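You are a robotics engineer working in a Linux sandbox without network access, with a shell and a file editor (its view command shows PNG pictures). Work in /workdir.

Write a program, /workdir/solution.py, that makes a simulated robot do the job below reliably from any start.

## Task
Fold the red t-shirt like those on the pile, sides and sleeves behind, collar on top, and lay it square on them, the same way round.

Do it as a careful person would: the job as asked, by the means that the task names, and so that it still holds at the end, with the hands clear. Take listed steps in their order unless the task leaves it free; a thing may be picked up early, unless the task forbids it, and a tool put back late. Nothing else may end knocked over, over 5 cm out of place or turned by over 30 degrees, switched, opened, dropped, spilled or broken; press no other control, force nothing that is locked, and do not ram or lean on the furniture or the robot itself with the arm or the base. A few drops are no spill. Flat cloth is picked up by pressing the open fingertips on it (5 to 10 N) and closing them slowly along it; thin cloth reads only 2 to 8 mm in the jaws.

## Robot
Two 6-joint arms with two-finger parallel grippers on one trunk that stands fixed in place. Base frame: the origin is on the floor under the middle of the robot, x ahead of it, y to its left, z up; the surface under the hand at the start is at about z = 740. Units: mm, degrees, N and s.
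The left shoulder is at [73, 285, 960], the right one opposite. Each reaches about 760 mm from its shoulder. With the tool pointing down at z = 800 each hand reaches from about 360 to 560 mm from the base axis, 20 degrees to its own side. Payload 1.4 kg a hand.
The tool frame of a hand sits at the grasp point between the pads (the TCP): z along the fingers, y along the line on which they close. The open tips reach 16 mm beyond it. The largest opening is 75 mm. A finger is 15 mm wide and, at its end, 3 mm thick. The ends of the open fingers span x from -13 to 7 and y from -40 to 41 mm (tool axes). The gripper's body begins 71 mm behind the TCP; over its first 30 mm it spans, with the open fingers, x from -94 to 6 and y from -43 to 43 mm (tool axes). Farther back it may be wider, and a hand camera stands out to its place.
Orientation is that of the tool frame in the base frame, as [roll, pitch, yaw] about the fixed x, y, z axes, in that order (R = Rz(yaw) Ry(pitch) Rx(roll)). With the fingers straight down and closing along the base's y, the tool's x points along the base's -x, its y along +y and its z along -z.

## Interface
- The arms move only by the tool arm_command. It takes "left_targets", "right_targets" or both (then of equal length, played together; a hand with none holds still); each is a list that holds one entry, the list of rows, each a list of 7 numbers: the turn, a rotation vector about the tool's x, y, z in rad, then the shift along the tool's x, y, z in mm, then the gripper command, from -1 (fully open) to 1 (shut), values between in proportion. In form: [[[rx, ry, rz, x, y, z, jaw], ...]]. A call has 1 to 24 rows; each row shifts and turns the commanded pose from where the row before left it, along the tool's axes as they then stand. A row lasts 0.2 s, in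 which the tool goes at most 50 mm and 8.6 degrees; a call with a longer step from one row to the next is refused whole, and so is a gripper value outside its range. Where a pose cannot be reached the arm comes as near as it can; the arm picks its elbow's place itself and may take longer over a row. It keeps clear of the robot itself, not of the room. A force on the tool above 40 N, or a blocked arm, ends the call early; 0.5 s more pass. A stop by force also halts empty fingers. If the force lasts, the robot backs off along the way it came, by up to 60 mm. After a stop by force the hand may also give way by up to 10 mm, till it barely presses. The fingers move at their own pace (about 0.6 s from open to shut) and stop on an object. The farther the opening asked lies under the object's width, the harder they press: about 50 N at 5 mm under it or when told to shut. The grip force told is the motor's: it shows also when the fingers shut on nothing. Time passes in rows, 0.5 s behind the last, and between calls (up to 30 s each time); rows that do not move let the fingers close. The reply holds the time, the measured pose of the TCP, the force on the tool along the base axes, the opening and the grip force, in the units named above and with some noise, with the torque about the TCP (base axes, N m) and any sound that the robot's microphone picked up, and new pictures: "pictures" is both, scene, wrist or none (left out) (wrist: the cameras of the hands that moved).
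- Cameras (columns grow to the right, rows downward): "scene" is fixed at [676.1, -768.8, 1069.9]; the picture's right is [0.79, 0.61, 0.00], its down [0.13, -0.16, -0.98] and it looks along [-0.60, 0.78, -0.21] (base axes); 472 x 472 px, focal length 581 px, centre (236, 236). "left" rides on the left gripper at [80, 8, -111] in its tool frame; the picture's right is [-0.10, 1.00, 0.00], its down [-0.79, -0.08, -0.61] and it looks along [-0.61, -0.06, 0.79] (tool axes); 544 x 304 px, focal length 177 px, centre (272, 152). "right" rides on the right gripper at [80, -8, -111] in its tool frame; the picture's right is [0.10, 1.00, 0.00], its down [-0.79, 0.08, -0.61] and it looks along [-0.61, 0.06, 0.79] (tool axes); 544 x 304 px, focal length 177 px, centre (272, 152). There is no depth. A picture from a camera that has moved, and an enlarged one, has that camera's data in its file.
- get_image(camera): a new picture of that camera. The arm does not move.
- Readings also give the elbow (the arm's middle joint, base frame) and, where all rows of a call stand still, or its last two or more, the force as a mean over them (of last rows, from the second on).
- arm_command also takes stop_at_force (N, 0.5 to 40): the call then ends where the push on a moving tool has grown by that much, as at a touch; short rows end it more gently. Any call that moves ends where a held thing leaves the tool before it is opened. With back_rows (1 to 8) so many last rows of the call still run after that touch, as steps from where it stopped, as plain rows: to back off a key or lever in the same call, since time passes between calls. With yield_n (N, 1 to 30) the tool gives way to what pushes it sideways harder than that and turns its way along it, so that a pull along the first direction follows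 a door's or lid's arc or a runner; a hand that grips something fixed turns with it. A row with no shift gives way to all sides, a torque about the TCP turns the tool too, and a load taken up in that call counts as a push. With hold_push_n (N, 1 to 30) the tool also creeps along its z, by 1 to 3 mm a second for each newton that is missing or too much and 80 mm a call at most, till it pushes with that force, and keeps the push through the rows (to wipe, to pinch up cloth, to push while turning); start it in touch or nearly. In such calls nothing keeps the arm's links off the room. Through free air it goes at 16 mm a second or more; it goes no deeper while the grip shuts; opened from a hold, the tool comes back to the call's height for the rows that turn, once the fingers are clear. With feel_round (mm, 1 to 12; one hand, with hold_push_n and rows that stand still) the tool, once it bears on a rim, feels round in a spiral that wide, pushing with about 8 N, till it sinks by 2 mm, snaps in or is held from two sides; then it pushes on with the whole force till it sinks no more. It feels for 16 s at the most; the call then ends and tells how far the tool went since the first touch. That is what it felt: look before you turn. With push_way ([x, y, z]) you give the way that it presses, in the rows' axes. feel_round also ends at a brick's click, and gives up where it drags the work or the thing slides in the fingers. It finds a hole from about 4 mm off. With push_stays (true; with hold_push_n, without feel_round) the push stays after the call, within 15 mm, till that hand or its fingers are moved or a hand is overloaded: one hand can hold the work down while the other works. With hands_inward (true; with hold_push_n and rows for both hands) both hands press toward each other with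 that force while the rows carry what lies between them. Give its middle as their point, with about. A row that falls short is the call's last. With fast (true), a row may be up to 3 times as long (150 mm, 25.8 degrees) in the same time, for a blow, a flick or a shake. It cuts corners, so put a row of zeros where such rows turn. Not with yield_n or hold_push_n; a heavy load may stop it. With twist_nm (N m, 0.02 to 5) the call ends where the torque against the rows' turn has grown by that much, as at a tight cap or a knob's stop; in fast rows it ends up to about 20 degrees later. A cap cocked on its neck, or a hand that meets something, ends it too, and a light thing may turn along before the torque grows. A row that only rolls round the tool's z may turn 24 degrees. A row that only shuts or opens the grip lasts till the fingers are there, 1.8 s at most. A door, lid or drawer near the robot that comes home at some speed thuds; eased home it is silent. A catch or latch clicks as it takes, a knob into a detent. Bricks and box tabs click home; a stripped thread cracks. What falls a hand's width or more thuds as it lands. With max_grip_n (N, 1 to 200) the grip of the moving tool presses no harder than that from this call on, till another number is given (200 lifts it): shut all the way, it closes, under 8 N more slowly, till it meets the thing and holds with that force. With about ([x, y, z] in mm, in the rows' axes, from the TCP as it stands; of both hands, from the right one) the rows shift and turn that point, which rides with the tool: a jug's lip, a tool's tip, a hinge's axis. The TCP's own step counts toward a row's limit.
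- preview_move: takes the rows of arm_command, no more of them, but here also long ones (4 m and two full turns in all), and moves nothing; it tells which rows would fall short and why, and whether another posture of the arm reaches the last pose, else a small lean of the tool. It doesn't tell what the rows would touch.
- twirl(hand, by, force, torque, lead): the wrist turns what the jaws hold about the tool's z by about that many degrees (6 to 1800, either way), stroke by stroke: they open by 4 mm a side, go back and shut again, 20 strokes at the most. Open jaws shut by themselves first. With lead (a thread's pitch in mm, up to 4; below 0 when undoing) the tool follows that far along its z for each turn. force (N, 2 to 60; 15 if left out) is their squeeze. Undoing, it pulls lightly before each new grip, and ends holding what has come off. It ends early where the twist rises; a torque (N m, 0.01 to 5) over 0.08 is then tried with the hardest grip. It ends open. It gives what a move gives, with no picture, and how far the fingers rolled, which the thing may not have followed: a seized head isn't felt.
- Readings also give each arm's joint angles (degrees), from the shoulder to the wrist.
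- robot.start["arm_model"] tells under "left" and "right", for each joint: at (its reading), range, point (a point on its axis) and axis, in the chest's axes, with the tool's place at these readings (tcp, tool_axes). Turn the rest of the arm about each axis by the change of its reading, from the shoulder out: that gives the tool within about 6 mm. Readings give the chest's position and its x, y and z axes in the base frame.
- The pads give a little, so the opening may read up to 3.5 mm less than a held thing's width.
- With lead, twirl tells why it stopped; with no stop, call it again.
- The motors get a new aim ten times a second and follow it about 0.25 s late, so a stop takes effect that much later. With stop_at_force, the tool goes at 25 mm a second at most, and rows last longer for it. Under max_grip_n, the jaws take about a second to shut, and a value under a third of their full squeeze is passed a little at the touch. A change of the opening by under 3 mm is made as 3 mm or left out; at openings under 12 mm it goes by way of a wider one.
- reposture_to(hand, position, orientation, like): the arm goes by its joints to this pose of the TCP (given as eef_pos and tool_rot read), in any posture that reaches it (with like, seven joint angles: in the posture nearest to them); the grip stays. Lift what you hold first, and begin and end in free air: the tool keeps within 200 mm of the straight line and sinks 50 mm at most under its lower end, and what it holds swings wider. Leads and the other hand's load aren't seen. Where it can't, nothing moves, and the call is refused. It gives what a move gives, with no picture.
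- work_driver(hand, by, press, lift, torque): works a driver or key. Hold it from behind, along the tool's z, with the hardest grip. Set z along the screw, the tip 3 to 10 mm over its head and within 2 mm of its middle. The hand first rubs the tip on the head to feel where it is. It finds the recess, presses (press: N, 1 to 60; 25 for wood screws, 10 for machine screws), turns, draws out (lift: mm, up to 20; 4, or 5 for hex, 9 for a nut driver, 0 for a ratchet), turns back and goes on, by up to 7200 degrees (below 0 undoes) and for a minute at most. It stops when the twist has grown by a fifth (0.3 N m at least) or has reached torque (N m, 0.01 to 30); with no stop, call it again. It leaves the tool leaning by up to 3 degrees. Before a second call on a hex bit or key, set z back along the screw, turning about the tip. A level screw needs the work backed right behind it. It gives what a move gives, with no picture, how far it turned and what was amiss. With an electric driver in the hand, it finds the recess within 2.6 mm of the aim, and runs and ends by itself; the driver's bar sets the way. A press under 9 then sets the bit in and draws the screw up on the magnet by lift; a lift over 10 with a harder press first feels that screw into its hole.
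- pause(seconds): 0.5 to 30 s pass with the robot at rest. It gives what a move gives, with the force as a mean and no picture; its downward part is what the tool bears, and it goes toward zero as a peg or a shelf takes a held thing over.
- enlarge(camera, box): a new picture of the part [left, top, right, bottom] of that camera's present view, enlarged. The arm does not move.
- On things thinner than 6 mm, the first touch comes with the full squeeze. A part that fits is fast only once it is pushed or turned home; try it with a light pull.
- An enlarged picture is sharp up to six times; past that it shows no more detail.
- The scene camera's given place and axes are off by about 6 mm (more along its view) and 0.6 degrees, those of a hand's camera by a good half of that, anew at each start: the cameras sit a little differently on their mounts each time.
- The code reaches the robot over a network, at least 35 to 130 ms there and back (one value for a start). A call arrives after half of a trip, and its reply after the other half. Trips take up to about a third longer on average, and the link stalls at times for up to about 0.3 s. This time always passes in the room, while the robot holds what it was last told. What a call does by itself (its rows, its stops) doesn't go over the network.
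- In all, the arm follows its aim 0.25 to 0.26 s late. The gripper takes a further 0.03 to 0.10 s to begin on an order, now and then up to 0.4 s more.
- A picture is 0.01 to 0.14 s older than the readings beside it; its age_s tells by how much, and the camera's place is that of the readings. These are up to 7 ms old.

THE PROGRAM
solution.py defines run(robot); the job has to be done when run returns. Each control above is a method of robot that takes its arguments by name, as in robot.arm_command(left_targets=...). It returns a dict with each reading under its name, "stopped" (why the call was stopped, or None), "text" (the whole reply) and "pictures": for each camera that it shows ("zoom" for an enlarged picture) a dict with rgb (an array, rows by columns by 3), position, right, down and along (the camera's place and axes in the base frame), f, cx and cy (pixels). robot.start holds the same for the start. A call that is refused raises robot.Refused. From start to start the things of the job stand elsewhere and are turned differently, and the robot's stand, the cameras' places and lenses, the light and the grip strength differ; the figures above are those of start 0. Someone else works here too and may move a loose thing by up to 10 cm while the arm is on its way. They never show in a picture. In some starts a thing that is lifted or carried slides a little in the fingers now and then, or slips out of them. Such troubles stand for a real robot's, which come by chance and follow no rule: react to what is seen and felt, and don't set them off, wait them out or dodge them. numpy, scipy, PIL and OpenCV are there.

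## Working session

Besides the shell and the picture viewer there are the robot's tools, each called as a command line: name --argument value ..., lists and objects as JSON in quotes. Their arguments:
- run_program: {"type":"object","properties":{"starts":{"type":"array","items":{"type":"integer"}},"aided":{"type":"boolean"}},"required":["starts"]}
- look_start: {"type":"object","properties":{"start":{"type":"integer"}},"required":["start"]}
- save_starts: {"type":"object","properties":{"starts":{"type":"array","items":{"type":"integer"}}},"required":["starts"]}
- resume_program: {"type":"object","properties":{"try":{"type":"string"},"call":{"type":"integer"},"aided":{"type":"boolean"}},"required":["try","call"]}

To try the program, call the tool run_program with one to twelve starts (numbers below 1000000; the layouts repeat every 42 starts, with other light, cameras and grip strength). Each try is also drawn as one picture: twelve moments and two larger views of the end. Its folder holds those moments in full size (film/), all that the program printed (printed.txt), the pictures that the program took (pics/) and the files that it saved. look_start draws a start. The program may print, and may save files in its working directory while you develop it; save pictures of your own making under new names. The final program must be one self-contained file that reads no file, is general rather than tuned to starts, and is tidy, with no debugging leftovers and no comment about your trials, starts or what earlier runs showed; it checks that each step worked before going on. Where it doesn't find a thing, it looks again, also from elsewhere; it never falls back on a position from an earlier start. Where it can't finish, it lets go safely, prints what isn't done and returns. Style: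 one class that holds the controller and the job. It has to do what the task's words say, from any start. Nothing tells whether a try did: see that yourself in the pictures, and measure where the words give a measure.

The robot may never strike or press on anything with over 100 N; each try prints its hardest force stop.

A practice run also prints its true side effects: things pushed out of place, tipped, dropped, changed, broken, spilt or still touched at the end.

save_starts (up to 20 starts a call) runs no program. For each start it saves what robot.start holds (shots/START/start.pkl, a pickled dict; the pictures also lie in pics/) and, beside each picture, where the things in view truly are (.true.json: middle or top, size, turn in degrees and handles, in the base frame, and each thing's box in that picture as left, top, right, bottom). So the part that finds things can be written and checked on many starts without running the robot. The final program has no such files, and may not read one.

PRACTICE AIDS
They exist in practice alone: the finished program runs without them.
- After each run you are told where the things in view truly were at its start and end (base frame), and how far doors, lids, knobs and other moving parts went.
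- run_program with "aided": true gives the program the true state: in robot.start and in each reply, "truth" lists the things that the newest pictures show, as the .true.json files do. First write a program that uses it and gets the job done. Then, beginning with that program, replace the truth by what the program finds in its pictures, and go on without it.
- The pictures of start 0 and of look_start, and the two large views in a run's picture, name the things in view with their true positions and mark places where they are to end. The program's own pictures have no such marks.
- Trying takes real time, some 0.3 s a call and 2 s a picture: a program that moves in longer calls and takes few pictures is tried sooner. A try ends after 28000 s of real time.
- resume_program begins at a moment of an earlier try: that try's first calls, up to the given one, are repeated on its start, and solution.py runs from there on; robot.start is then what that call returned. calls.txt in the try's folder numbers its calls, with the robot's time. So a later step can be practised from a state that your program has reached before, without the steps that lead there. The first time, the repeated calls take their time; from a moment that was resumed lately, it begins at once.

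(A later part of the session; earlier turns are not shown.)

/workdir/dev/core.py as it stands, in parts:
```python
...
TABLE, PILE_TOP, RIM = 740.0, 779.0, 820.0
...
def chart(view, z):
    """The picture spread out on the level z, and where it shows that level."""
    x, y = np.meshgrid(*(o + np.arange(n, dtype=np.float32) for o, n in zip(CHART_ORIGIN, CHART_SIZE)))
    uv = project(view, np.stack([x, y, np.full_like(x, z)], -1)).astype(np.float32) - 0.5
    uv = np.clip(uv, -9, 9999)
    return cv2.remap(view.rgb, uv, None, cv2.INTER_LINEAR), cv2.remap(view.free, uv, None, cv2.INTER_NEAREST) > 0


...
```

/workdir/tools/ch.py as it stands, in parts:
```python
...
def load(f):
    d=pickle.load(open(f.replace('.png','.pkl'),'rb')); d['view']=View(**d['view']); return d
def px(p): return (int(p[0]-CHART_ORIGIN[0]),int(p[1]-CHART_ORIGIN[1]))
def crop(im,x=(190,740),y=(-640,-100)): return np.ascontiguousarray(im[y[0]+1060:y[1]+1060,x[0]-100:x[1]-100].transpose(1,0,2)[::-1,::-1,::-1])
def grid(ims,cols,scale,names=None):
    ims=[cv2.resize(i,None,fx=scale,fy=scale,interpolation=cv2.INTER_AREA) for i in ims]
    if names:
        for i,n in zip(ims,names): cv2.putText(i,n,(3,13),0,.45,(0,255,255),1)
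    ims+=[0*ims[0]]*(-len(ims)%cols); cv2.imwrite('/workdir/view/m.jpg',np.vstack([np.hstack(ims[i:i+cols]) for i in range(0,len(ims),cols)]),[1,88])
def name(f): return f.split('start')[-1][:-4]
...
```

run_program --starts '[189,184,221,218,182,215,190,203,198,219,216,183]' --aided true

```text
start 189: the program ran to its end; ended at 422 s after 219 calls; force stops 0; side effects: none; picture: runs/024_start189/film.png
truly, at the start (base frame, mm): red t-shirt middle [408.0, -347.0, 776.0], its own corners (two of the hem, then the upper outer ends) [[413.0, -268.0, 745.0], [412.0, -341.0, 745.0], [304.0, -383.0, 745.0], [491.0, -303.0, 745.0]], the middle of its top edge [373.0, -428.0, 749.0], 21% lying open; folded red t-shirt middle [364.0, -70.0, 771.0], turned -84.0 degrees; folded red t-shirt middle [376.0, -61.0, 750.0], turned -86.0 degrees; shirt basket middle [399.0, -343.0, 780.0], turned 173.0 degrees
truly, at the end (base frame, mm): red t-shirt middle [354.0, -79.0, 794.0], its own corners (two of the hem, then the upper outer ends) [[426.0, -46.0, 787.0], [429.0, -161.0, 781.0], [370.0, -90.0, 786.0], [413.0, -25.0, 791.0]], the middle of its top edge [456.0, -50.0, 783.0], 30% lying open; folded red t-shirt middle [364.0, -70.0, 771.0], turned -84.0 degrees; folded red t-shirt middle [376.0, -61.0, 750.0], turned -86.0 degrees
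truly, parts that move: room light switch turns from -12 (shut) to 12 (open) degrees: 12 at the start, 12 to 12 on the way, 12 at the end

start 184: the program ran to its end; ended at 449 s after 222 calls; force stops 0; side effects: none; picture: runs/024_start184/film.png
truly, at the start (base frame, mm): red t-shirt middle [442.0, -307.0, 776.0], its own corners (two of the hem, then the upper outer ends) [[432.0, -228.0, 745.0], [445.0, -299.0, 745.0], [346.0, -362.0, 745.0], [515.0, -247.0, 745.0]], the middle of its top edge [423.0, -392.0, 749.0], 20% lying open; folded red t-shirt middle [359.0, -51.0, 771.0], turned -84.0 degrees; folded red t-shirt middle [371.0, -43.0, 750.0], turned -87.0 degrees; shirt basket middle [432.0, -304.0, 780.0], turned -176.0 degrees
truly, at the end (base frame, mm): red t-shirt middle [360.0, -45.0, 797.0], its own corners (two of the hem, then the upper outer ends) [[421.0, 14.0, 790.0], [430.0, -85.0, 787.0], [370.0, -143.0, 790.0], [406.0, -34.0, 805.0]], the middle of its top edge [475.0, -6.0, 768.0], 29% lying open; folded red t-shirt middle [359.0, -51.0, 771.0], turned -85.0 degrees; folded red t-shirt middle [371.0, -43.0, 750.0], turned -87.0 degrees
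truly, parts that move: room light switch turns from -12 (shut) to 12 (open) degrees: 12 at the start, 12 to 12 on the way, 12 at the end

start 221: the program ran to its end; ended at 428 s after 228 calls; force stops 0; side effects: none; picture: runs/024_start221/film.png
truly, at the start (base frame, mm): red t-shirt middle [433.0, -331.0, 776.0], its own corners (two of the hem, then the upper outer ends) [[400.0, -259.0, 745.0], [434.0, -323.0, 745.0], [360.0, -413.0, 745.0], [484.0, -252.0, 745.0]], the middle of its top edge [443.0, -418.0, 749.0], 20% lying open; folded red t-shirt middle [359.0, -46.0, 771.0], turned -88.0 degrees; folded red t-shirt middle [369.0, -40.0, 750.0], turned -90.0 degrees; shirt basket middle [423.0, -332.0, 780.0], turned -158.0 degrees
truly, at the end (base frame, mm): red t-shirt middle [345.0, -49.0, 794.0], its own corners (two of the hem, then the upper outer ends) [[378.0, 64.0, 742.0], [414.0, -90.0, 794.0], [364.0, -16.0, 798.0], [363.0, -25.0, 786.0]], the middle of its top edge [450.0, -31.0, 785.0], 31% lying open; folded red t-shirt middle [359.0, -45.0, 771.0], turned -88.0 degrees; folded red t-shirt middle [369.0, -40.0, 750.0], turned -90.0 degrees
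truly, parts that move: room light switch turns from -12 (shut) to 12 (open) degrees: 12 at the start, 12 to 12 on the way, 12 at the end

start 218: the program ran to its end; ended at 403 s after 213 calls; force stops 0; side effects: none; picture: runs/024_start218/film.png
truly, at the start (base frame, mm): red t-shirt middle [457.0, -334.0, 776.0], its own corners (two of the hem, then the upper outer ends) [[477.0, -257.0, 745.0], [463.0, -328.0, 745.0], [349.0, -350.0, 745.0], [547.0, -305.0, 745.0]], the middle of its top edge [409.0, -407.0, 749.0], 21% lying open; folded red t-shirt middle [346.0, -44.0, 771.0], turned -93.0 degrees; folded red t-shirt middle [356.0, -44.0, 750.0], turned -95.0 degrees; shirt basket middle [449.0, -328.0, 780.0], turned 162.0 degrees
truly, at the end (base frame, mm): red t-shirt middle [337.0, -38.0, 794.0], its own corners (two of the hem, then the upper outer ends) [[412.0, 33.0, 784.0], [405.0, -66.0, 789.0], [369.0, -29.0, 790.0], [349.0, -96.0, 791.0]], the middle of its top edge [461.0, -42.0, 789.0], 30% lying open; folded red t-shirt middle [346.0, -44.0, 771.0], turned -93.0 degrees; folded red t-shirt middle [356.0, -44.0, 750.0], turned -95.0 degrees
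truly, parts that move: room light switch turns from -12 (shut) to 12 (open) degrees: 12 at the start, 12 to 12 on the way, 12 at the end

start 182: the program ran to its end; ended at 447 s after 234 calls; force stops 0; side effects: none; picture: runs/024_start182/film.png
truly, at the start (base frame, mm): red t-shirt middle [423.0, -359.0, 776.0], its own corners (two of the hem, then the upper outer ends) [[425.0, -280.0, 745.0], [427.0, -352.0, 745.0], [321.0, -401.0, 745.0], [504.0, -310.0, 745.0]], the middle of its top edge [393.0, -441.0, 749.0], 21% lying open; folded red t-shirt middle [362.0, -44.0, 771.0], turned -96.0 degrees; folded red t-shirt middle [372.0, -46.0, 750.0], turned -99.0 degrees; shirt basket middle [414.0, -355.0, 780.0], turned 176.0 degrees
truly, at the end (base frame, mm): red t-shirt middle [340.0, -33.0, 790.0], its own corners (two of the hem, then the upper outer ends) [[370.0, 83.0, 742.0], [400.0, -96.0, 787.0], [367.0, -33.0, 794.0], [388.0, -25.0, 785.0]], the middle of its top edge [442.0, -46.0, 784.0], 34% lying open; folded red t-shirt middle [362.0, -43.0, 771.0], turned -96.0 degrees; folded red t-shirt middle [372.0, -46.0, 750.0], turned -99.0 degrees
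truly, parts that move: room light switch turns from -12 (shut) to 12 (open) degrees: 12 at the start, 12 to 12 on the way, 12 at the end

start 215: the program ran to its end; ended at 472 s after 239 calls; force stops 0; side effects: none; picture: runs/024_start215/film.png
truly, at the start (base frame, mm): red t-shirt middle [416.0, -349.0, 776.0], its own corners (two of the hem, then the upper outer ends) [[393.0, -273.0, 745.0], [418.0, -341.0, 745.0], [332.0, -419.0, 745.0], [478.0, -277.0, 745.0]], the middle of its top edge [413.0, -436.0, 749.0], 21% lying open; folded red t-shirt middle [357.0, -34.0, 771.0], turned -78.0 degrees; folded red t-shirt middle [367.0, -22.0, 750.0], turned -81.0 degrees; shirt basket middle [406.0, -348.0, 780.0], turned -166.0 degrees
truly, at the end (base frame, mm): red t-shirt middle [347.0, -29.0, 792.0], its own corners (two of the hem, then the upper outer ends) [[376.0, 69.0, 783.0], [426.0, -129.0, 769.0], [371.0, -13.0, 797.0], [388.0, -49.0, 786.0]], the middle of its top edge [476.0, -9.0, 797.0], 33% lying open; folded red t-shirt middle [357.0, -34.0, 771.0], turned -78.0 degrees; folded red t-shirt middle [367.0, -22.0, 750.0], turned -81.0 degrees
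truly, parts that move: room light switch turns from -12 (shut) to 12 (open) degrees: 12 at the start, 12 to 12 on the way, 12 at the end

start 190: the program ran to its end; ended at 460 s after 232 calls; force stops 0; side effects: none; picture: runs/024_start190/film.png
truly, at the start (base frame, mm): red t-shirt middle [415.0, -337.0, 776.0], its own corners (two of the hem, then the upper outer ends) [[428.0, -259.0, 745.0], [420.0, -331.0, 745.0], [309.0, -364.0, 745.0], [502.0, -300.0, 745.0]], the middle of its top edge [374.0, -414.0, 749.0], 21% lying open; folded red t-shirt middle [343.0, -64.0, 771.0], turned -85.0 degrees; folded red t-shirt middle [355.0, -57.0, 750.0], turned -88.0 degrees; shirt basket middle [407.0, -332.0, 780.0], turned 167.0 degrees
truly, at the end (base frame, mm): red t-shirt middle [342.0, -73.0, 795.0], its own corners (two of the hem, then the upper outer ends) [[394.0, -47.0, 786.0], [380.0, -161.0, 778.0], [392.0, -80.0, 784.0], [379.0, -37.0, 796.0]], the middle of its top edge [456.0, -26.0, 775.0], 30% lying open; folded red t-shirt middle [343.0, -64.0, 771.0], turned -85.0 degrees; folded red t-shirt middle [355.0, -57.0, 750.0], turned -88.0 degrees
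truly, parts that move: white card box right side turns from 90 (shut) to 0 (open) degrees: -0 at the start, -0 to -0 on the way, -0 at the end; white card box lid turns from 90 (shut) to 0 (open) degrees: 0 at the start, 0 to 0 on the way, 0 at the end; white card box back wall turns from 90 (shut) to 0 (open) degrees: -0 at the start, -0 to -0 on the way, -0 at the end; room light switch turns from -12 (shut) to 12 (open) degrees: 12 at the start, 12 to 12 on the way, 12 at the end; white card box right back ear turns from 90 (shut) to 0 (open) degrees: 0 at the start, 0 to 0 on the way, 0 at the end

start 203: the program ran to its end; ended at 162 s after 99 calls; force stops 0; side effects: none; picture: runs/024_start203/film.png
truly, at the start (base frame, mm): red t-shirt middle [425.0, -319.0, 776.0], its own corners (two of the hem, then the upper outer ends) [[418.0, -240.0, 745.0], [428.0, -312.0, 745.0], [328.0, -372.0, 745.0], [500.0, -262.0, 745.0]], the middle of its top edge [404.0, -404.0, 749.0], 20% lying open; shirt basket middle [416.0, -317.0, 780.0], turned -178.0 degrees; folded red t-shirt middle [364.0, -43.0, 771.0], turned -83.0 degrees; folded red t-shirt middle [375.0, -33.0, 750.0], turned -85.0 degrees
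truly, at the end (base frame, mm): red t-shirt middle [483.0, -268.0, 752.0], its own corners (two of the hem, then the upper outer ends) [[531.0, -83.0, 742.0], [304.0, -269.0, 744.0], [483.0, -519.0, 748.0], [556.0, -83.0, 743.0]], the middle of its top edge [403.0, -283.0, 755.0], 43% lying open; folded red t-shirt middle [364.0, -43.0, 771.0], turned -83.0 degrees; folded red t-shirt middle [375.0, -33.0, 750.0], turned -85.0 degrees

start 198: the program ran to its end; ended at 438 s after 234 calls; force stops 0; side effects: none; picture: runs/024_start198/film.png
truly, at the start (base frame, mm): red t-shirt middle [444.0, -332.0, 776.0], its own corners (two of the hem, then the upper outer ends) [[413.0, -259.0, 745.0], [444.0, -324.0, 745.0], [367.0, -411.0, 745.0], [498.0, -255.0, 745.0]], the middle of its top edge [449.0, -420.0, 749.0], 20% lying open; folded red t-shirt middle [362.0, -36.0, 771.0], turned -83.0 degrees; folded red t-shirt middle [373.0, -27.0, 750.0], turned -86.0 degrees; shirt basket middle [434.0, -332.0, 780.0], turned -161.0 degrees
truly, at the end (base frame, mm): red t-shirt middle [353.0, -44.0, 795.0], its own corners (two of the hem, then the upper outer ends) [[422.0, 8.0, 786.0], [424.0, -81.0, 789.0], [387.0, -55.0, 786.0], [360.0, -34.0, 787.0]], the middle of its top edge [469.0, -22.0, 791.0], 29% lying open; folded red t-shirt middle [362.0, -36.0, 771.0], turned -83.0 degrees; folded red t-shirt middle [373.0, -27.0, 750.0], turned -86.0 degrees
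truly, parts that move: room light switch turns from -12 (shut) to 12 (open) degrees: 12 at the start, 12 to 12 on the way, 12 at the end

start 219: the program ran to its end; ended at 469 s after 228 calls; force stops 0; side effects: none; picture: runs/024_start219/film.png
truly, at the start (base frame, mm): red t-shirt middle [454.0, -301.0, 776.0], its own corners (two of the hem, then the upper outer ends) [[435.0, -224.0, 745.0], [456.0, -294.0, 745.0], [367.0, -368.0, 745.0], [519.0, -233.0, 745.0]], the middle of its top edge [447.0, -389.0, 749.0], 21% lying open; folded red t-shirt middle [349.0, -31.0, 771.0], turned -92.0 degrees; folded red t-shirt middle [359.0, -30.0, 750.0], turned -95.0 degrees; shirt basket middle [444.0, -300.0, 780.0], turned -169.0 degrees
truly, at the end (base frame, mm): red t-shirt middle [342.0, -34.0, 794.0], its own corners (two of the hem, then the upper outer ends) [[408.0, -38.0, 794.0], [399.0, -133.0, 783.0], [366.0, -42.0, 794.0], [372.0, 55.0, 790.0]], the middle of its top edge [459.0, -24.0, 787.0], 31% lying open; folded red t-shirt middle [349.0, -31.0, 771.0], turned -92.0 degrees; folded red t-shirt middle [359.0, -30.0, 750.0], turned -95.0 degrees
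truly, parts that move: room light switch turns from -12 (shut) to 12 (open) degrees: 12 at the start, 12 to 12 on the way, 12 at the end

start 216: the program ran to its end; ended at 214 s after 128 calls; force stops 0; side effects: none; picture: runs/024_start216/film.png
truly, at the start (base frame, mm): red t-shirt middle [417.0, -299.0, 776.0], its own corners (two of the hem, then the upper outer ends) [[425.0, -220.0, 745.0], [422.0, -292.0, 745.0], [312.0, -331.0, 745.0], [502.0, -257.0, 745.0]], the middle of its top edge [380.0, -378.0, 749.0], 21% lying open; folded red t-shirt middle [358.0, -30.0, 771.0], turned -89.0 degrees; folded red t-shirt middle [368.0, -26.0, 750.0], turned -92.0 degrees; shirt basket middle [408.0, -294.0, 780.0], turned 171.0 degrees
truly, at the end (base frame, mm): red t-shirt middle [496.0, -319.0, 744.0], its own corners (two of the hem, then the upper outer ends) [[675.0, -107.0, 742.0], [753.0, -412.0, 749.0], [461.0, -556.0, 744.0], [318.0, -126.0, 746.0]], the middle of its top edge [306.0, -374.0, 742.0], 97% lying open; folded red t-shirt middle [358.0, -30.0, 771.0], turned -89.0 degrees; folded red t-shirt middle [368.0, -26.0, 750.0], turned -92.0 degrees
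truly, parts that move: room light switch turns from -12 (shut) to 12 (open) degrees: 12 at the start, 12 to 12 on the way, 12 at the end

start 183: the program ran to its end; ended at 416 s after 219 calls; force stops 0; side effects: none; picture: runs/024_start183/film.png
truly, at the start (base frame, mm): red t-shirt middle [440.0, -311.0, 776.0], its own corners (two of the hem, then the upper outer ends) [[449.0, -232.0, 745.0], [445.0, -305.0, 745.0], [335.0, -343.0, 745.0], [525.0, -269.0, 745.0]], the middle of its top edge [403.0, -390.0, 749.0], 21% lying open; shirt basket middle [431.0, -306.0, 780.0], turned 171.0 degrees; folded red t-shirt middle [360.0, -29.0, 771.0], turned -96.0 degrees; folded red t-shirt middle [370.0, -32.0, 750.0], turned -98.0 degrees
truly, at the end (base frame, mm): red t-shirt middle [348.0, -24.0, 796.0], its own corners (two of the hem, then the upper outer ends) [[420.0, 8.0, 785.0], [406.0, -98.0, 788.0], [359.0, -53.0, 786.0], [409.0, -17.0, 794.0]], the middle of its top edge [468.0, -44.0, 797.0], 28% lying open; folded red t-shirt middle [360.0, -29.0, 771.0], turned -96.0 degrees; folded red t-shirt middle [370.0, -32.0, 750.0], turned -98.0 degrees
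truly, parts that move: room light switch turns from -12 (shut) to 12 (open) degrees: 12 at the start, 12 to 12 on the way, 12 at the end
```

```bash
cd /workdir; cat > tools/l24.py <<'E'
import sys,re,glob
for d in sorted(glob.glob(f'/workdir/runs/{sys.argv[1]}_start*')):
    L=[re.sub(r', ',',',l) for l in open(d+'/log.txt').read().split('\n')]; print('==',d[-3:],L[0][6:])
    for i,l in enumerate(L):
        if 'misfit' in l:
            c=eval('[['+l.split(' [[')[1]); nx=L[i+1]
            print('  ',l.split(' [[')[0][:50],[x[:2] for x in c],re.sub(r'np.float64\(([\d.]+?)\.\d*\)',r'\1',nx.split(' ',2)[2]) if re.search('collar|edges',nx) else '')
        elif re.search('SHORT|Setback|Error|stopped|wiped| box |caught| edge ',l): print('  ',l[:150])
E
python3 tools/l24.py 024 | sed 's/, /,/g'
```

```text
== 182 zPbaW
   138 hang caught [ 22.   4. -26.] span 403
   158 first neck [3,11] 29.1 misfit 0.35 [[417,144],[124,102],[126,-198],[97,234],[4,0]] 
   205 flat neck [6,2] 14.8 misfit 1.69 [[411,159],[408,-151],[101,-193],[76,228],[10,-6]] collar 0.40 KIND z [(124,183),(92,194)]
   226 flat neck [12,27] 10.1 misfit 0.45 [[421,157],[411,-153],[103,-200],[79,229],[0,-3]] collar 0.26 KIND P [(122,186),(105,193)]
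   270 flat neck [3,-2] 18.1 misfit 1.31 [[407,155],[402,-155],[96,-200],[86,223],[7,-1]] collar 0.31 KIND b [(106,187),(105,194)]
   313 flat neck [27,33] 13.3 misfit 2.30 [[363,169],[399,-152],[83,-227],[7,196],[-1,-33]] collar 0.36 KIND a [(84,194),(58,169)]
   322 pull wiped [61,-22,-8] [-2.7,0.1,3.6]
   329 flat neck [-29,-22] 17.1 misfit 0.60 [[432,159],[426,-165],[101,-202],[87,233],[8,-2]] collar 0.14 KIND W [(114,189),(115,194)]
   341 sleeve edge 111.0 [111,-41,25]
   354 sleeve edge 106.0 [111,33,32]
   364 strip neck [-1,14] 12.7 misfit 0.34 [[394,137],[372,-141],[93,22],[106,-2],[6,5]] edges [ 76  77  78  76  76  79 115 131] [ 89  92  92  92  96 101 104 116]
   387 strip neck [-8,-8] 5.2 misfit 0.14 [[390,145],[383,-122],[89,21],[90,-42],[4,2]] edges [80 80 79 76 73 68  0  0] [ 94  91  91  95 102 110   0   0]
     stopped lift stopped in row 10 (left hand): the held thing left the tool; the commanded pose is now the measured one
   447 end box [[-123,-88,16],[106,-73,16],[99,74,26],[-125,141,-17]] 822.0 [3,4,-8]
== 183 cPba
   135 hang caught [20.  2. -4.] span 404
   156 first neck [-8,-1] 34.2 misfit 0.35 [[419,131],[150,106],[127,-207],[106,241],[4,1]] 
   195 flat neck [0,-7] 20.2 misfit 1.31 [[425,149],[403,-167],[79,-202],[109,218],[3,2]] collar 0.42 KIND c [(105,190),(93,193)]
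   226 flat neck [15,39] 12.4 misfit 0.75 [[434,130],[419,-156],[91,-211],[121,205],[5,-1]] collar 0.17 KIND P [(108,194),(102,178)]
   267 flat neck [6,-4] 19.0 misfit 0.94 [[367,138],[401,-163],[101,-206],[81,232],[5,-2]] collar 0.16 KIND b [(107,180),(106,194)]
   306 flat neck [-10,-12] 23.0 misfit 0.90 [[408,150],[412,-166],[116,-201],[90,236],[4,-3]] collar 0.13 KIND a [(115,179),(108,194)]
   327 sleeve edge 114.0 [113,-53,23]
   340 sleeve edge 107.0 [104,33,30]
   351 strip neck [-8,7] 21.2 misfit 0.16 [[424,65],[412,-104],[120,-18],[97,-8],[4,0]] edges [ 80  82  85  84  85  98 112 123] [ 85  85  84  85  89  94  98 101]
   368 strip neck [-29,3] 1.7 misfit 0.19 [[384,140],[424,-25],[119,-12],[97,-13],[5,4]] edges [81 84 84 81 78 75  0  0] [ 83  79  85  93 103 122 148 172]
   416 end box [[-118,-70,25],[105,-67,8],[115,73,8],[-108,106,20]] 820.0 [1,4,-8]
== 184 zWbc
   139 hang caught [21.  4. -8.] span 405
   157 first neck [-7,1] 32.8 misfit 0.32 [[424,131],[133,106],[124,-204],[103,241],[5,2]] 
   205 flat neck [-6,1] 16.6 misfit 1.03 [[426,156],[415,-157],[115,-202],[86,203],[7,-2]] collar 0.15 KIND z [(114,178),(114,191)]
   214 pull wiped [61,-20,-9] [0.2,0.1,3.9]
   223 flat neck [10,15] 14.1 misfit 0.68 [[430,159],[419,-154],[100,-210],[89,201],[1,2]] collar 0.13 KIND W [(107,190),(121,191)]
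   271 flat neck [3,2] 19.8 misfit 1.08 [[422,154],[406,-162],[118,-215],[86,221],[6,0]] collar 0.14 KIND b [(108,194),(112,194)]
   318 flat neck [6,-2] 18.7 misfit 1.38 [[409,161],[405,-160],[132,-203],[78,195],[5,-5]] collar 0.35 KIND c [(107,185),(98,179)]
     stopped sleeve stopped in row 10 (right hand): the held thing left the tool; the commanded pose is now the measured one
   336 sleeve edge 110.0 [107,-47,26]
   359 sleeve edge 109.0 [92,52,24]
   369 strip neck [-15,9] 18.3 misfit 0.60 [[381,154],[401,-89],[132,-57],[104,7],[4,1]] edges [ 78  75  74  76  82  92 109 122] [ 87  85  81  78  80  86  97 133]
   392 strip neck [-23,-13] -2.0 misfit 0.29 [[321,218],[424,-6],[139,-59],[92,17],[1,9]] edges [85 79 82 80 77 69  0  0] [103  99  99 102 107 122   0   0]
   449 end box [[-108,69,23],[-90,-81,18],[114,-57,13],[104,128,-23]] 828.0 [-2,3,-8]
== 189 zPab
   130 hang caught [19. -0. -7.] span 393
   151 first neck [1,-8] 37.1 misfit 0.27 [[424,96],[163,104],[106,-203],[103,242],[2,4]] 
   206 flat neck [13,0] 18.6 misfit 1.79 [[404,154],[388,-157],[83,-214],[94,195],[-3,4]] collar 0.84 KIND z [(104,191),(101,173)]
   229 flat neck [12,30] 12.9 misfit 0.57 [[419,147],[410,-151],[87,-223],[109,188],[-8,1]] collar 0.18 KIND P [(111,194),(113,164)]
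   271 flat neck [5,-6] 18.8 misfit 1.27 [[406,148],[389,-170],[105,-211],[90,207],[-3,-1]] collar 0.15 KIND a [(121,181),(105,185)]
   313 flat neck [-12,-7] 22.7 misfit 0.99 [[418,150],[399,-171],[111,-220],[99,222],[-3,0]] collar 0.15 KIND b [(125,190),(115,193)]
   326 sleeve edge 107.0 [123,-42,27]
   339 sleeve edge 109.0 [109,33,27]
   348 strip neck [-9,4] 22.6 misfit 0.10 [[426,63],[360,-158],[136,-21],[91,-45],[1,3]] edges [ 99 100  99 100 100 101 121 163] [87 87 84 82 87 88 88 91]
   369 strip neck [-40,8] -3.4 misfit 0.13 [[400,106],[388,-117],[132,-14],[84,-43],[-3,2]] edges [ 90  89  95  93  91  85  77 101] [ 91  93  92  92  96 105 118  41]
   422 end box [[-95,96,12],[-110,-110,14],[44,-117,5],[107,84,17]] 818.0 [2,-1,-8]
== 190 aWbc
   132 hang caught [10.  1. -7.] span 406
   154 first neck [-7,-15] 34.3 misfit 0.37 [[415,128],[118,107],[113,-180],[107,243],[5,5]] 
   204 flat neck [0,-2] 19.7 misfit 1.02 [[426,156],[413,-156],[109,-181],[93,244],[1,1]] collar 0.11 KIND a [(121,173),(114,194)]
   214 pull wiped [60,-23,-6] [-1.5,0.3,4.7]
   221 flat neck [12,13] 16.5 misfit 1.03 [[427,163],[419,-155],[102,-186],[93,244],[-3,3]] collar 0.17 KIND W [(120,184),(119,194)]
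   265 flat neck [13,7] 17.8 misfit 1.29 [[405,160],[392,-159],[113,-203],[60,239],[2,4]] collar 0.42 KIND b [(107,189),(95,194)]
   289 flat neck [4,23] 14.0 misfit 0.97 [[430,132],[408,-150],[130,-193],[88,233],[-2,4]] collar 0.16 KIND P [(123,178),(112,194)]
   340 flat neck [-2,-4] 17.8 misfit 1.32 [[408,151],[375,-169],[94,-195],[64,225],[2,4]] collar 0.14 KIND c [(78,187),(103,194)]
   351 sleeve edge 110.0 [77,-47,26]
   363 sleeve edge 118.0 [97,33,32]
   379 strip neck [-22,-15] 18.2 misfit 0.72 [[421,84],[363,-158],[107,-21],[86,-8],[5,6]] edges [ 93  97 103 106 108 131 153 165] [ 58  55  60  69  79  89  96 101]
   408 strip neck [-35,20] -9.5 misfit 0.19 [[401,93],[385,-150],[98,-25],[61,4],[-2,5]] edges [106 110 113 116 122 132 143 155] [72 65 69 74 78 86 99  0]
   460 end box [[-93,98,24],[-105,-98,1],[106,-89,13],[125,93,18]] 828.0 [1,3,-8]
== 198 cWab
   147 hang caught [ 26.   0. -28.] span 396
   164 first neck [9,7] 32.4 misfit 0.25 [[415,108],[159,102],[112,-207],[102,239],[2,4]] 
   208 flat neck [15,1] 14.1 misfit 1.68 [[396,168],[390,-130],[108,-209],[68,218],[-1,2]] collar 0.32 KIND c [(116,194),(77,191)]
   216 pull wiped [59,-22,-12] [-2.6,-0.2,2.8]
   223 flat neck [-9,13] 12.6 misfit 0.69 [[422,163],[409,-133],[98,-218],[97,221],[-1,2]] collar 0.12 KIND W [(111,194),(111,193)]
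   264 flat neck [1,-10] 19.8 misfit 1.42 [[414,153],[395,-164],[74,-204],[96,230],[0,5]] collar 0.12 KIND a [(93,192),(106,194)]
   306 flat neck [24,15] 14.4 misfit 1.91 [[376,170],[376,-150],[102,-220],[36,221],[-2,-9]] collar 0.22 KIND b [(104,194),(65,187)]
   328 flat neck [-17,15] 12.8 misfit 0.76 [[422,145],[411,-152],[92,-221],[92,221],[-3,1]] collar 0.28 KIND P [(106,194),(109,188)]
   339 sleeve edge 111.0 [100,-33,19]
   358 sleeve edge 108.0 [108,38,30]
   368 strip neck [-7,23] 5.3 misfit 0.67 [[417,87],[416,-42],[71,-16],[103,-70],[2,6]] edges [86 86 83 79 74 73 78 83] [ 66  71  74  78  85  98 109 122]
     stopped drag stopped in row 9 (right hand): the held thing left the tool; the commanded pose is now the measured one
   389 strip neck [-7,-2] 4.7 misfit 0.15 [[411,78],[418,-45],[72,-23],[98,-63],[0,5]] edges [91 92 93 92 88 89 89 90] [ 80  78  79  84  91 100  65   0]
   438 end box [[-114,59,19],[-115,-93,12],[113,-73,20],[114,79,12]] 823.0 [0,3,-8]
== 203 bPca
   144 hang caught [ 16.  48. -17.] span 408
   161 first neck [96,67] -17.3 misfit 2.59 [[132,258],[-29,13],[216,-173],[156,265],[69,29]] 
       if m>1.1: raise Setback('shoulders')
   core.Setback: shoulders
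== 215 zWcbP
   149 hang caught [ 28.   3. -27.] span 394
   166 first neck [7,11] 32.5 misfit 0.22 [[429,110],[131,104],[115,-206],[102,238],[5,2]] 
   211 flat neck [-9,-4] 14.2 misfit 1.31 [[423,171],[418,-147],[117,-199],[94,205],[3,9]] collar 0.15 KIND z [(123,185),(104,191)]
   220 pull wiped [60,-23,-8] [-4.1,0.2,4.8]
   228 flat neck [5,22] 11.2 misfit 0.81 [[426,166],[426,-155],[97,-216],[98,195],[2,4]] collar 0.14 KIND W [(115,194),(113,185)]
   273 flat neck [-6,-7] 19.4 misfit 0.76 [[420,164],[419,-158],[86,-201],[90,215],[5,1]] collar 0.17 KIND c [(106,192),(107,188)]
   320 flat neck [-13,-4] 18.7 misfit 0.80 [[423,162],[410,-156],[112,-213],[91,226],[5,0]] collar 0.17 KIND b [(100,194),(107,194)]
   347 flat neck [20,25] 11.0 misfit 0.86 [[424,165],[395,-136],[109,-207],[93,225],[2,6]] collar 0.17 KIND P [(105,193),(106,194)]
   359 sleeve edge 111.0 [100,-37,26]
   373 sleeve edge 111.0 [107,35,34]
   383 strip neck [-1,33] 14.6 misfit 1.19 [[388,87],[346,-198],[100,-10],[90,-29],[15,33]] edges [ 74  82  91  98 106 152 190 175] [61 56 51 47 46 41 37 60]
   408 strip neck [12,19] -12.7 misfit 0.69 [[305,220],[403,-48],[90,3],[90,-20],[-6,-5]] edges [100  94  85  73  61  54   0   0] [ 62  68  81  94 111 135   0   0]
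   472 end box [[-112,109,17],[-113,-91,17],[115,-66,13],[124,56,37]] 827.0 [0,2,-8]
== 216 bWacP
   136 hang caught [ 23.   1. -26.] span 403
   156 first neck [-2,5] 30.9 misfit 0.33 [[427,136],[145,108],[120,-204],[99,236],[2,2]] 
   195 flat neck [1,-7] 20.6 misfit 1.24 [[426,151],[400,-164],[119,-202],[83,243],[1,2]] collar 0.15 KIND b [(119,189),(114,194)]
   203 pull wiped [61,-22,-7] [-1.4,0.9,4.2]
   211 flat neck [6,24] 16.5 misfit 1.09 [[430,155],[419,-160],[98,-215],[83,238],[1,3]] collar 0.11 KIND W [(104,194),(116,194)]
     stopped shake stopped in row 1 (left hand): the arm was blocked (forearm on the other arm); the commanded pose is now the me
   214 shake SHORT stopped in row 1 (left hand): the arm was blocked (forearm on the other arm) time: 213.7
       raise Setback(reply["stopped"].split(";")[0])
   core.Setback: stopped in row 1 (left hand): the arm was blocked (forearm on the other arm)
== 218 zWac
   135 hang caught [20.  0. -4.] span 398
   153 first neck [-5,-7] 35.1 misfit 0.50 [[427,115],[144,105],[105,-193],[110,236],[2,1]] 
   194 flat neck [-1,1] 17.9 misfit 1.28 [[424,146],[410,-168],[87,-190],[89,187],[2,-2]] collar 0.19 KIND z [(121,186),(112,179)]
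   202 pull wiped [62,-21,-5] [-4.4,-0.3,4.9]
   210 flat neck [-3,17] 14.7 misfit 0.91 [[431,154],[422,-163],[82,-214],[90,187],[0,0]] collar 0.15 KIND W [(119,194),(116,174)]
   250 flat neck [-4,0] 17.1 misfit 1.00 [[422,149],[411,-170],[83,-209],[87,181],[2,0]] collar 0.13 KIND a [(122,194),(110,176)]
   291 flat neck [-12,-9] 20.1 misfit 0.91 [[428,151],[412,-168],[103,-214],[89,204],[1,0]] collar 0.14 KIND c [(120,192),(108,189)]
   306 sleeve edge 107.0 [117,-42,25]
   325 sleeve edge 105.0 [105,38,27]
   335 strip neck [-8,20] 18.8 misfit 0.12 [[391,142],[374,-160],[97,-5],[103,-68],[2,2]] edges [ 95  95  94  97 100 103 122 152] [ 76  75  76  77  77  79  86 120]
   356 strip neck [-28,21] -6.2 misfit 0.25 [[313,225],[407,-66],[94,7],[113,-57],[3,3]] edges [91 90 88 82 77 63 51  0] [ 78  81  86  95 105 129   0   0]
   403 end box [[-105,-84,17],[117,-74,19],[122,81,10],[-103,89,21]] 822.0 [4,0,-8]
== 219 aPcbW
   146 hang caught [ 23.   5. -16.] span 404
   164 first neck [-2,1] 31.2 misfit 0.46 [[422,130],[124,108],[117,-196],[112,230],[1,5]] 
   210 flat neck [4,-6] 21.3 misfit 0.85 [[424,159],[411,-154],[83,-185],[69,215],[-1,1]] collar 0.13 KIND a [(102,180),(119,189)]
   238 flat neck [20,29] 14.5 misfit 0.55 [[419,166],[421,-142],[92,-189],[69,211],[-2,8]] collar 0.52 KIND P [(108,183),(120,184)]
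   289 flat neck [-1,-16] 22.1 misfit 1.00 [[422,154],[405,-165],[90,-203],[76,227],[-1,2]] collar 0.26 KIND c [(107,180),(113,194)]
   338 flat neck [-8,-4] 23.3 misfit 0.95 [[426,154],[403,-171],[105,-215],[108,220],[-1,1]] collar 0.12 KIND b [(108,192),(118,194)]
   347 pull wiped [60,-21,-9] [-1.6,-0.2,4.8]
   354 flat neck [10,10] 20.1 misfit 0.93 [[430,164],[416,-160],[112,-215],[113,224],[-1,8]] collar 0.12 KIND W [(116,194),(122,194)]
   366 sleeve edge 106.0 [110,-36,23]
   380 sleeve edge 121.0 [120,35,31]
   390 strip neck [0,43] 7.3 misfit 1.49 [[403,121],[425,-37],[112,-12],[123,-51],[6,-7]] edges [85 82 74 74 72 71 74 75] [ 60  62  63  67  77  97 120 139]
   415 strip neck [9,-23] 14.5 misfit 0.16 [[410,86],[422,-62],[105,-21],[104,-32],[-1,5]] edges [100  96  93  93  93   0   0   0] [88 89 83 86 89 97  0  0]
   469 end box [[-118,-96,16],[99,-90,12],[112,86,21],[-100,92,11]] 819.0 [-2,2,-8]
== 221 zPca
   130 hang caught [20. -0. -3.] span 402
   147 first neck [-5,-3] 34.8 misfit 0.37 [[424,101],[122,96],[110,-203],[104,238],[0,4]] 
   193 flat neck [13,18] 11.8 misfit 1.70 [[393,148],[376,-140],[114,-215],[58,228],[-5,-15]] collar 0.58 KIND z [(130,194),(79,194)]
   230 flat neck [8,17] 6.6 misfit 0.98 [[424,148],[402,-114],[100,-209],[79,228],[-1,5]] collar 0.54 KIND P [(119,186),(103,194)]
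   275 flat neck [15,-6] 21.3 misfit 1.24 [[406,147],[391,-164],[56,-205],[78,239],[-1,1]] collar 0.19 KIND c [(94,183),(104,194)]
   315 flat neck [-3,-12] 21.0 misfit 1.52 [[419,145],[386,-163],[97,-201],[79,207],[-1,7]] collar 0.28 KIND a [(107,178),(105,180)]
   324 pull wiped [59,-23,-10] [-1.8,0.2,3.5]
   330 flat neck [0,25] 15.3 misfit 0.62 [[427,155],[410,-153],[95,-223],[86,209],[-3,3]] collar 0.13 KIND W [(107,194),(123,180)]
   342 sleeve edge 110.0 [104,-39,29]
   356 sleeve edge 104.0 [120,50,29]
   366 strip neck [-2,8] 13.7 misfit 0.10 [[386,150],[365,-143],[96,10],[90,-45],[-2,3]] edges [ 87  87  87  85  84  93 130 140] [ 89  90  89  89  92  95  96 127]
   385 strip neck [-12,14] -0.5 misfit 0.14 [[373,166],[377,-122],[96,8],[89,-47],[-1,4]] edges [89 91 89 86 83 78  0  0] [ 80  82  86  91  97 105   0   0]
   428 end box [[-107,76,23],[-111,-107,13],[111,-71,20],[104,80,24]] 829.0 [3,2,-8]
```

```bash
cd /workdir; python3 tools/ch.py 5 0.85 runs/024_start*/*_end.pkl
```

```text
(no output)
```

View /workdir/view/m.jpg

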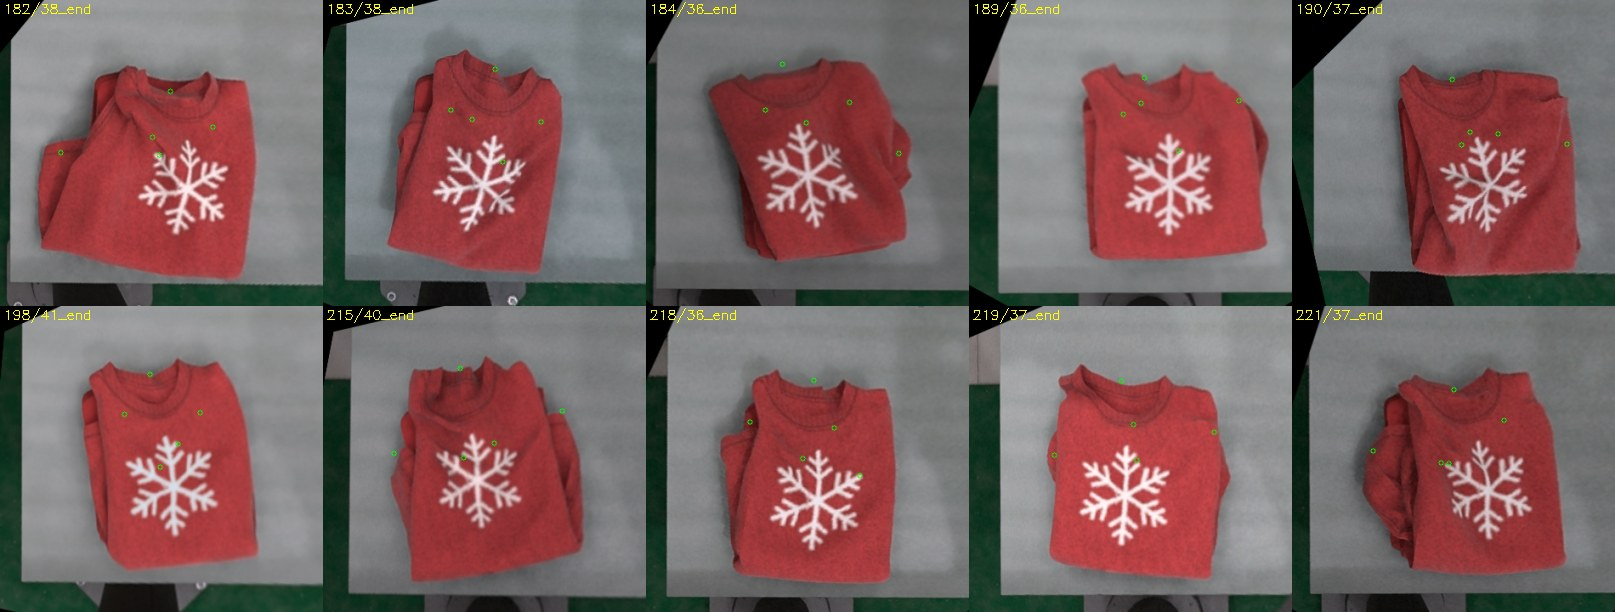

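```bash
cd /workdir; F=""; for s in 182 221 218 219 198; do F="$F $(ls runs/024_start$s/*_flat.pkl | tail -1) $(ls runs/024_start$s/*_strip.pkl)"; done; python3 - $F <<'E'
import sys,glob; sys.path[:0]=['tools','dev']
from ch import *
ims=[];names=[]
for f in sys.argv[1:]:
    d=load(f); rgb=chart(d['view'],TABLE+4)[0]; T=d['things'].get('shirt')
    for c in T['own_corners']+[T['neck']]: cv2.circle(rgb,px(np.array(c)+d['off']),3,(0,255,0),1)
    ims.append(crop(rgb,(190,790),(-660,-90))); names.append(name(f))
o=[j*3+i for i in range(3) for j in range(5)]
grid([ims[i] for i in o],5,0.6,[names[i] for i in o])
E
```

```text
(no output)
```

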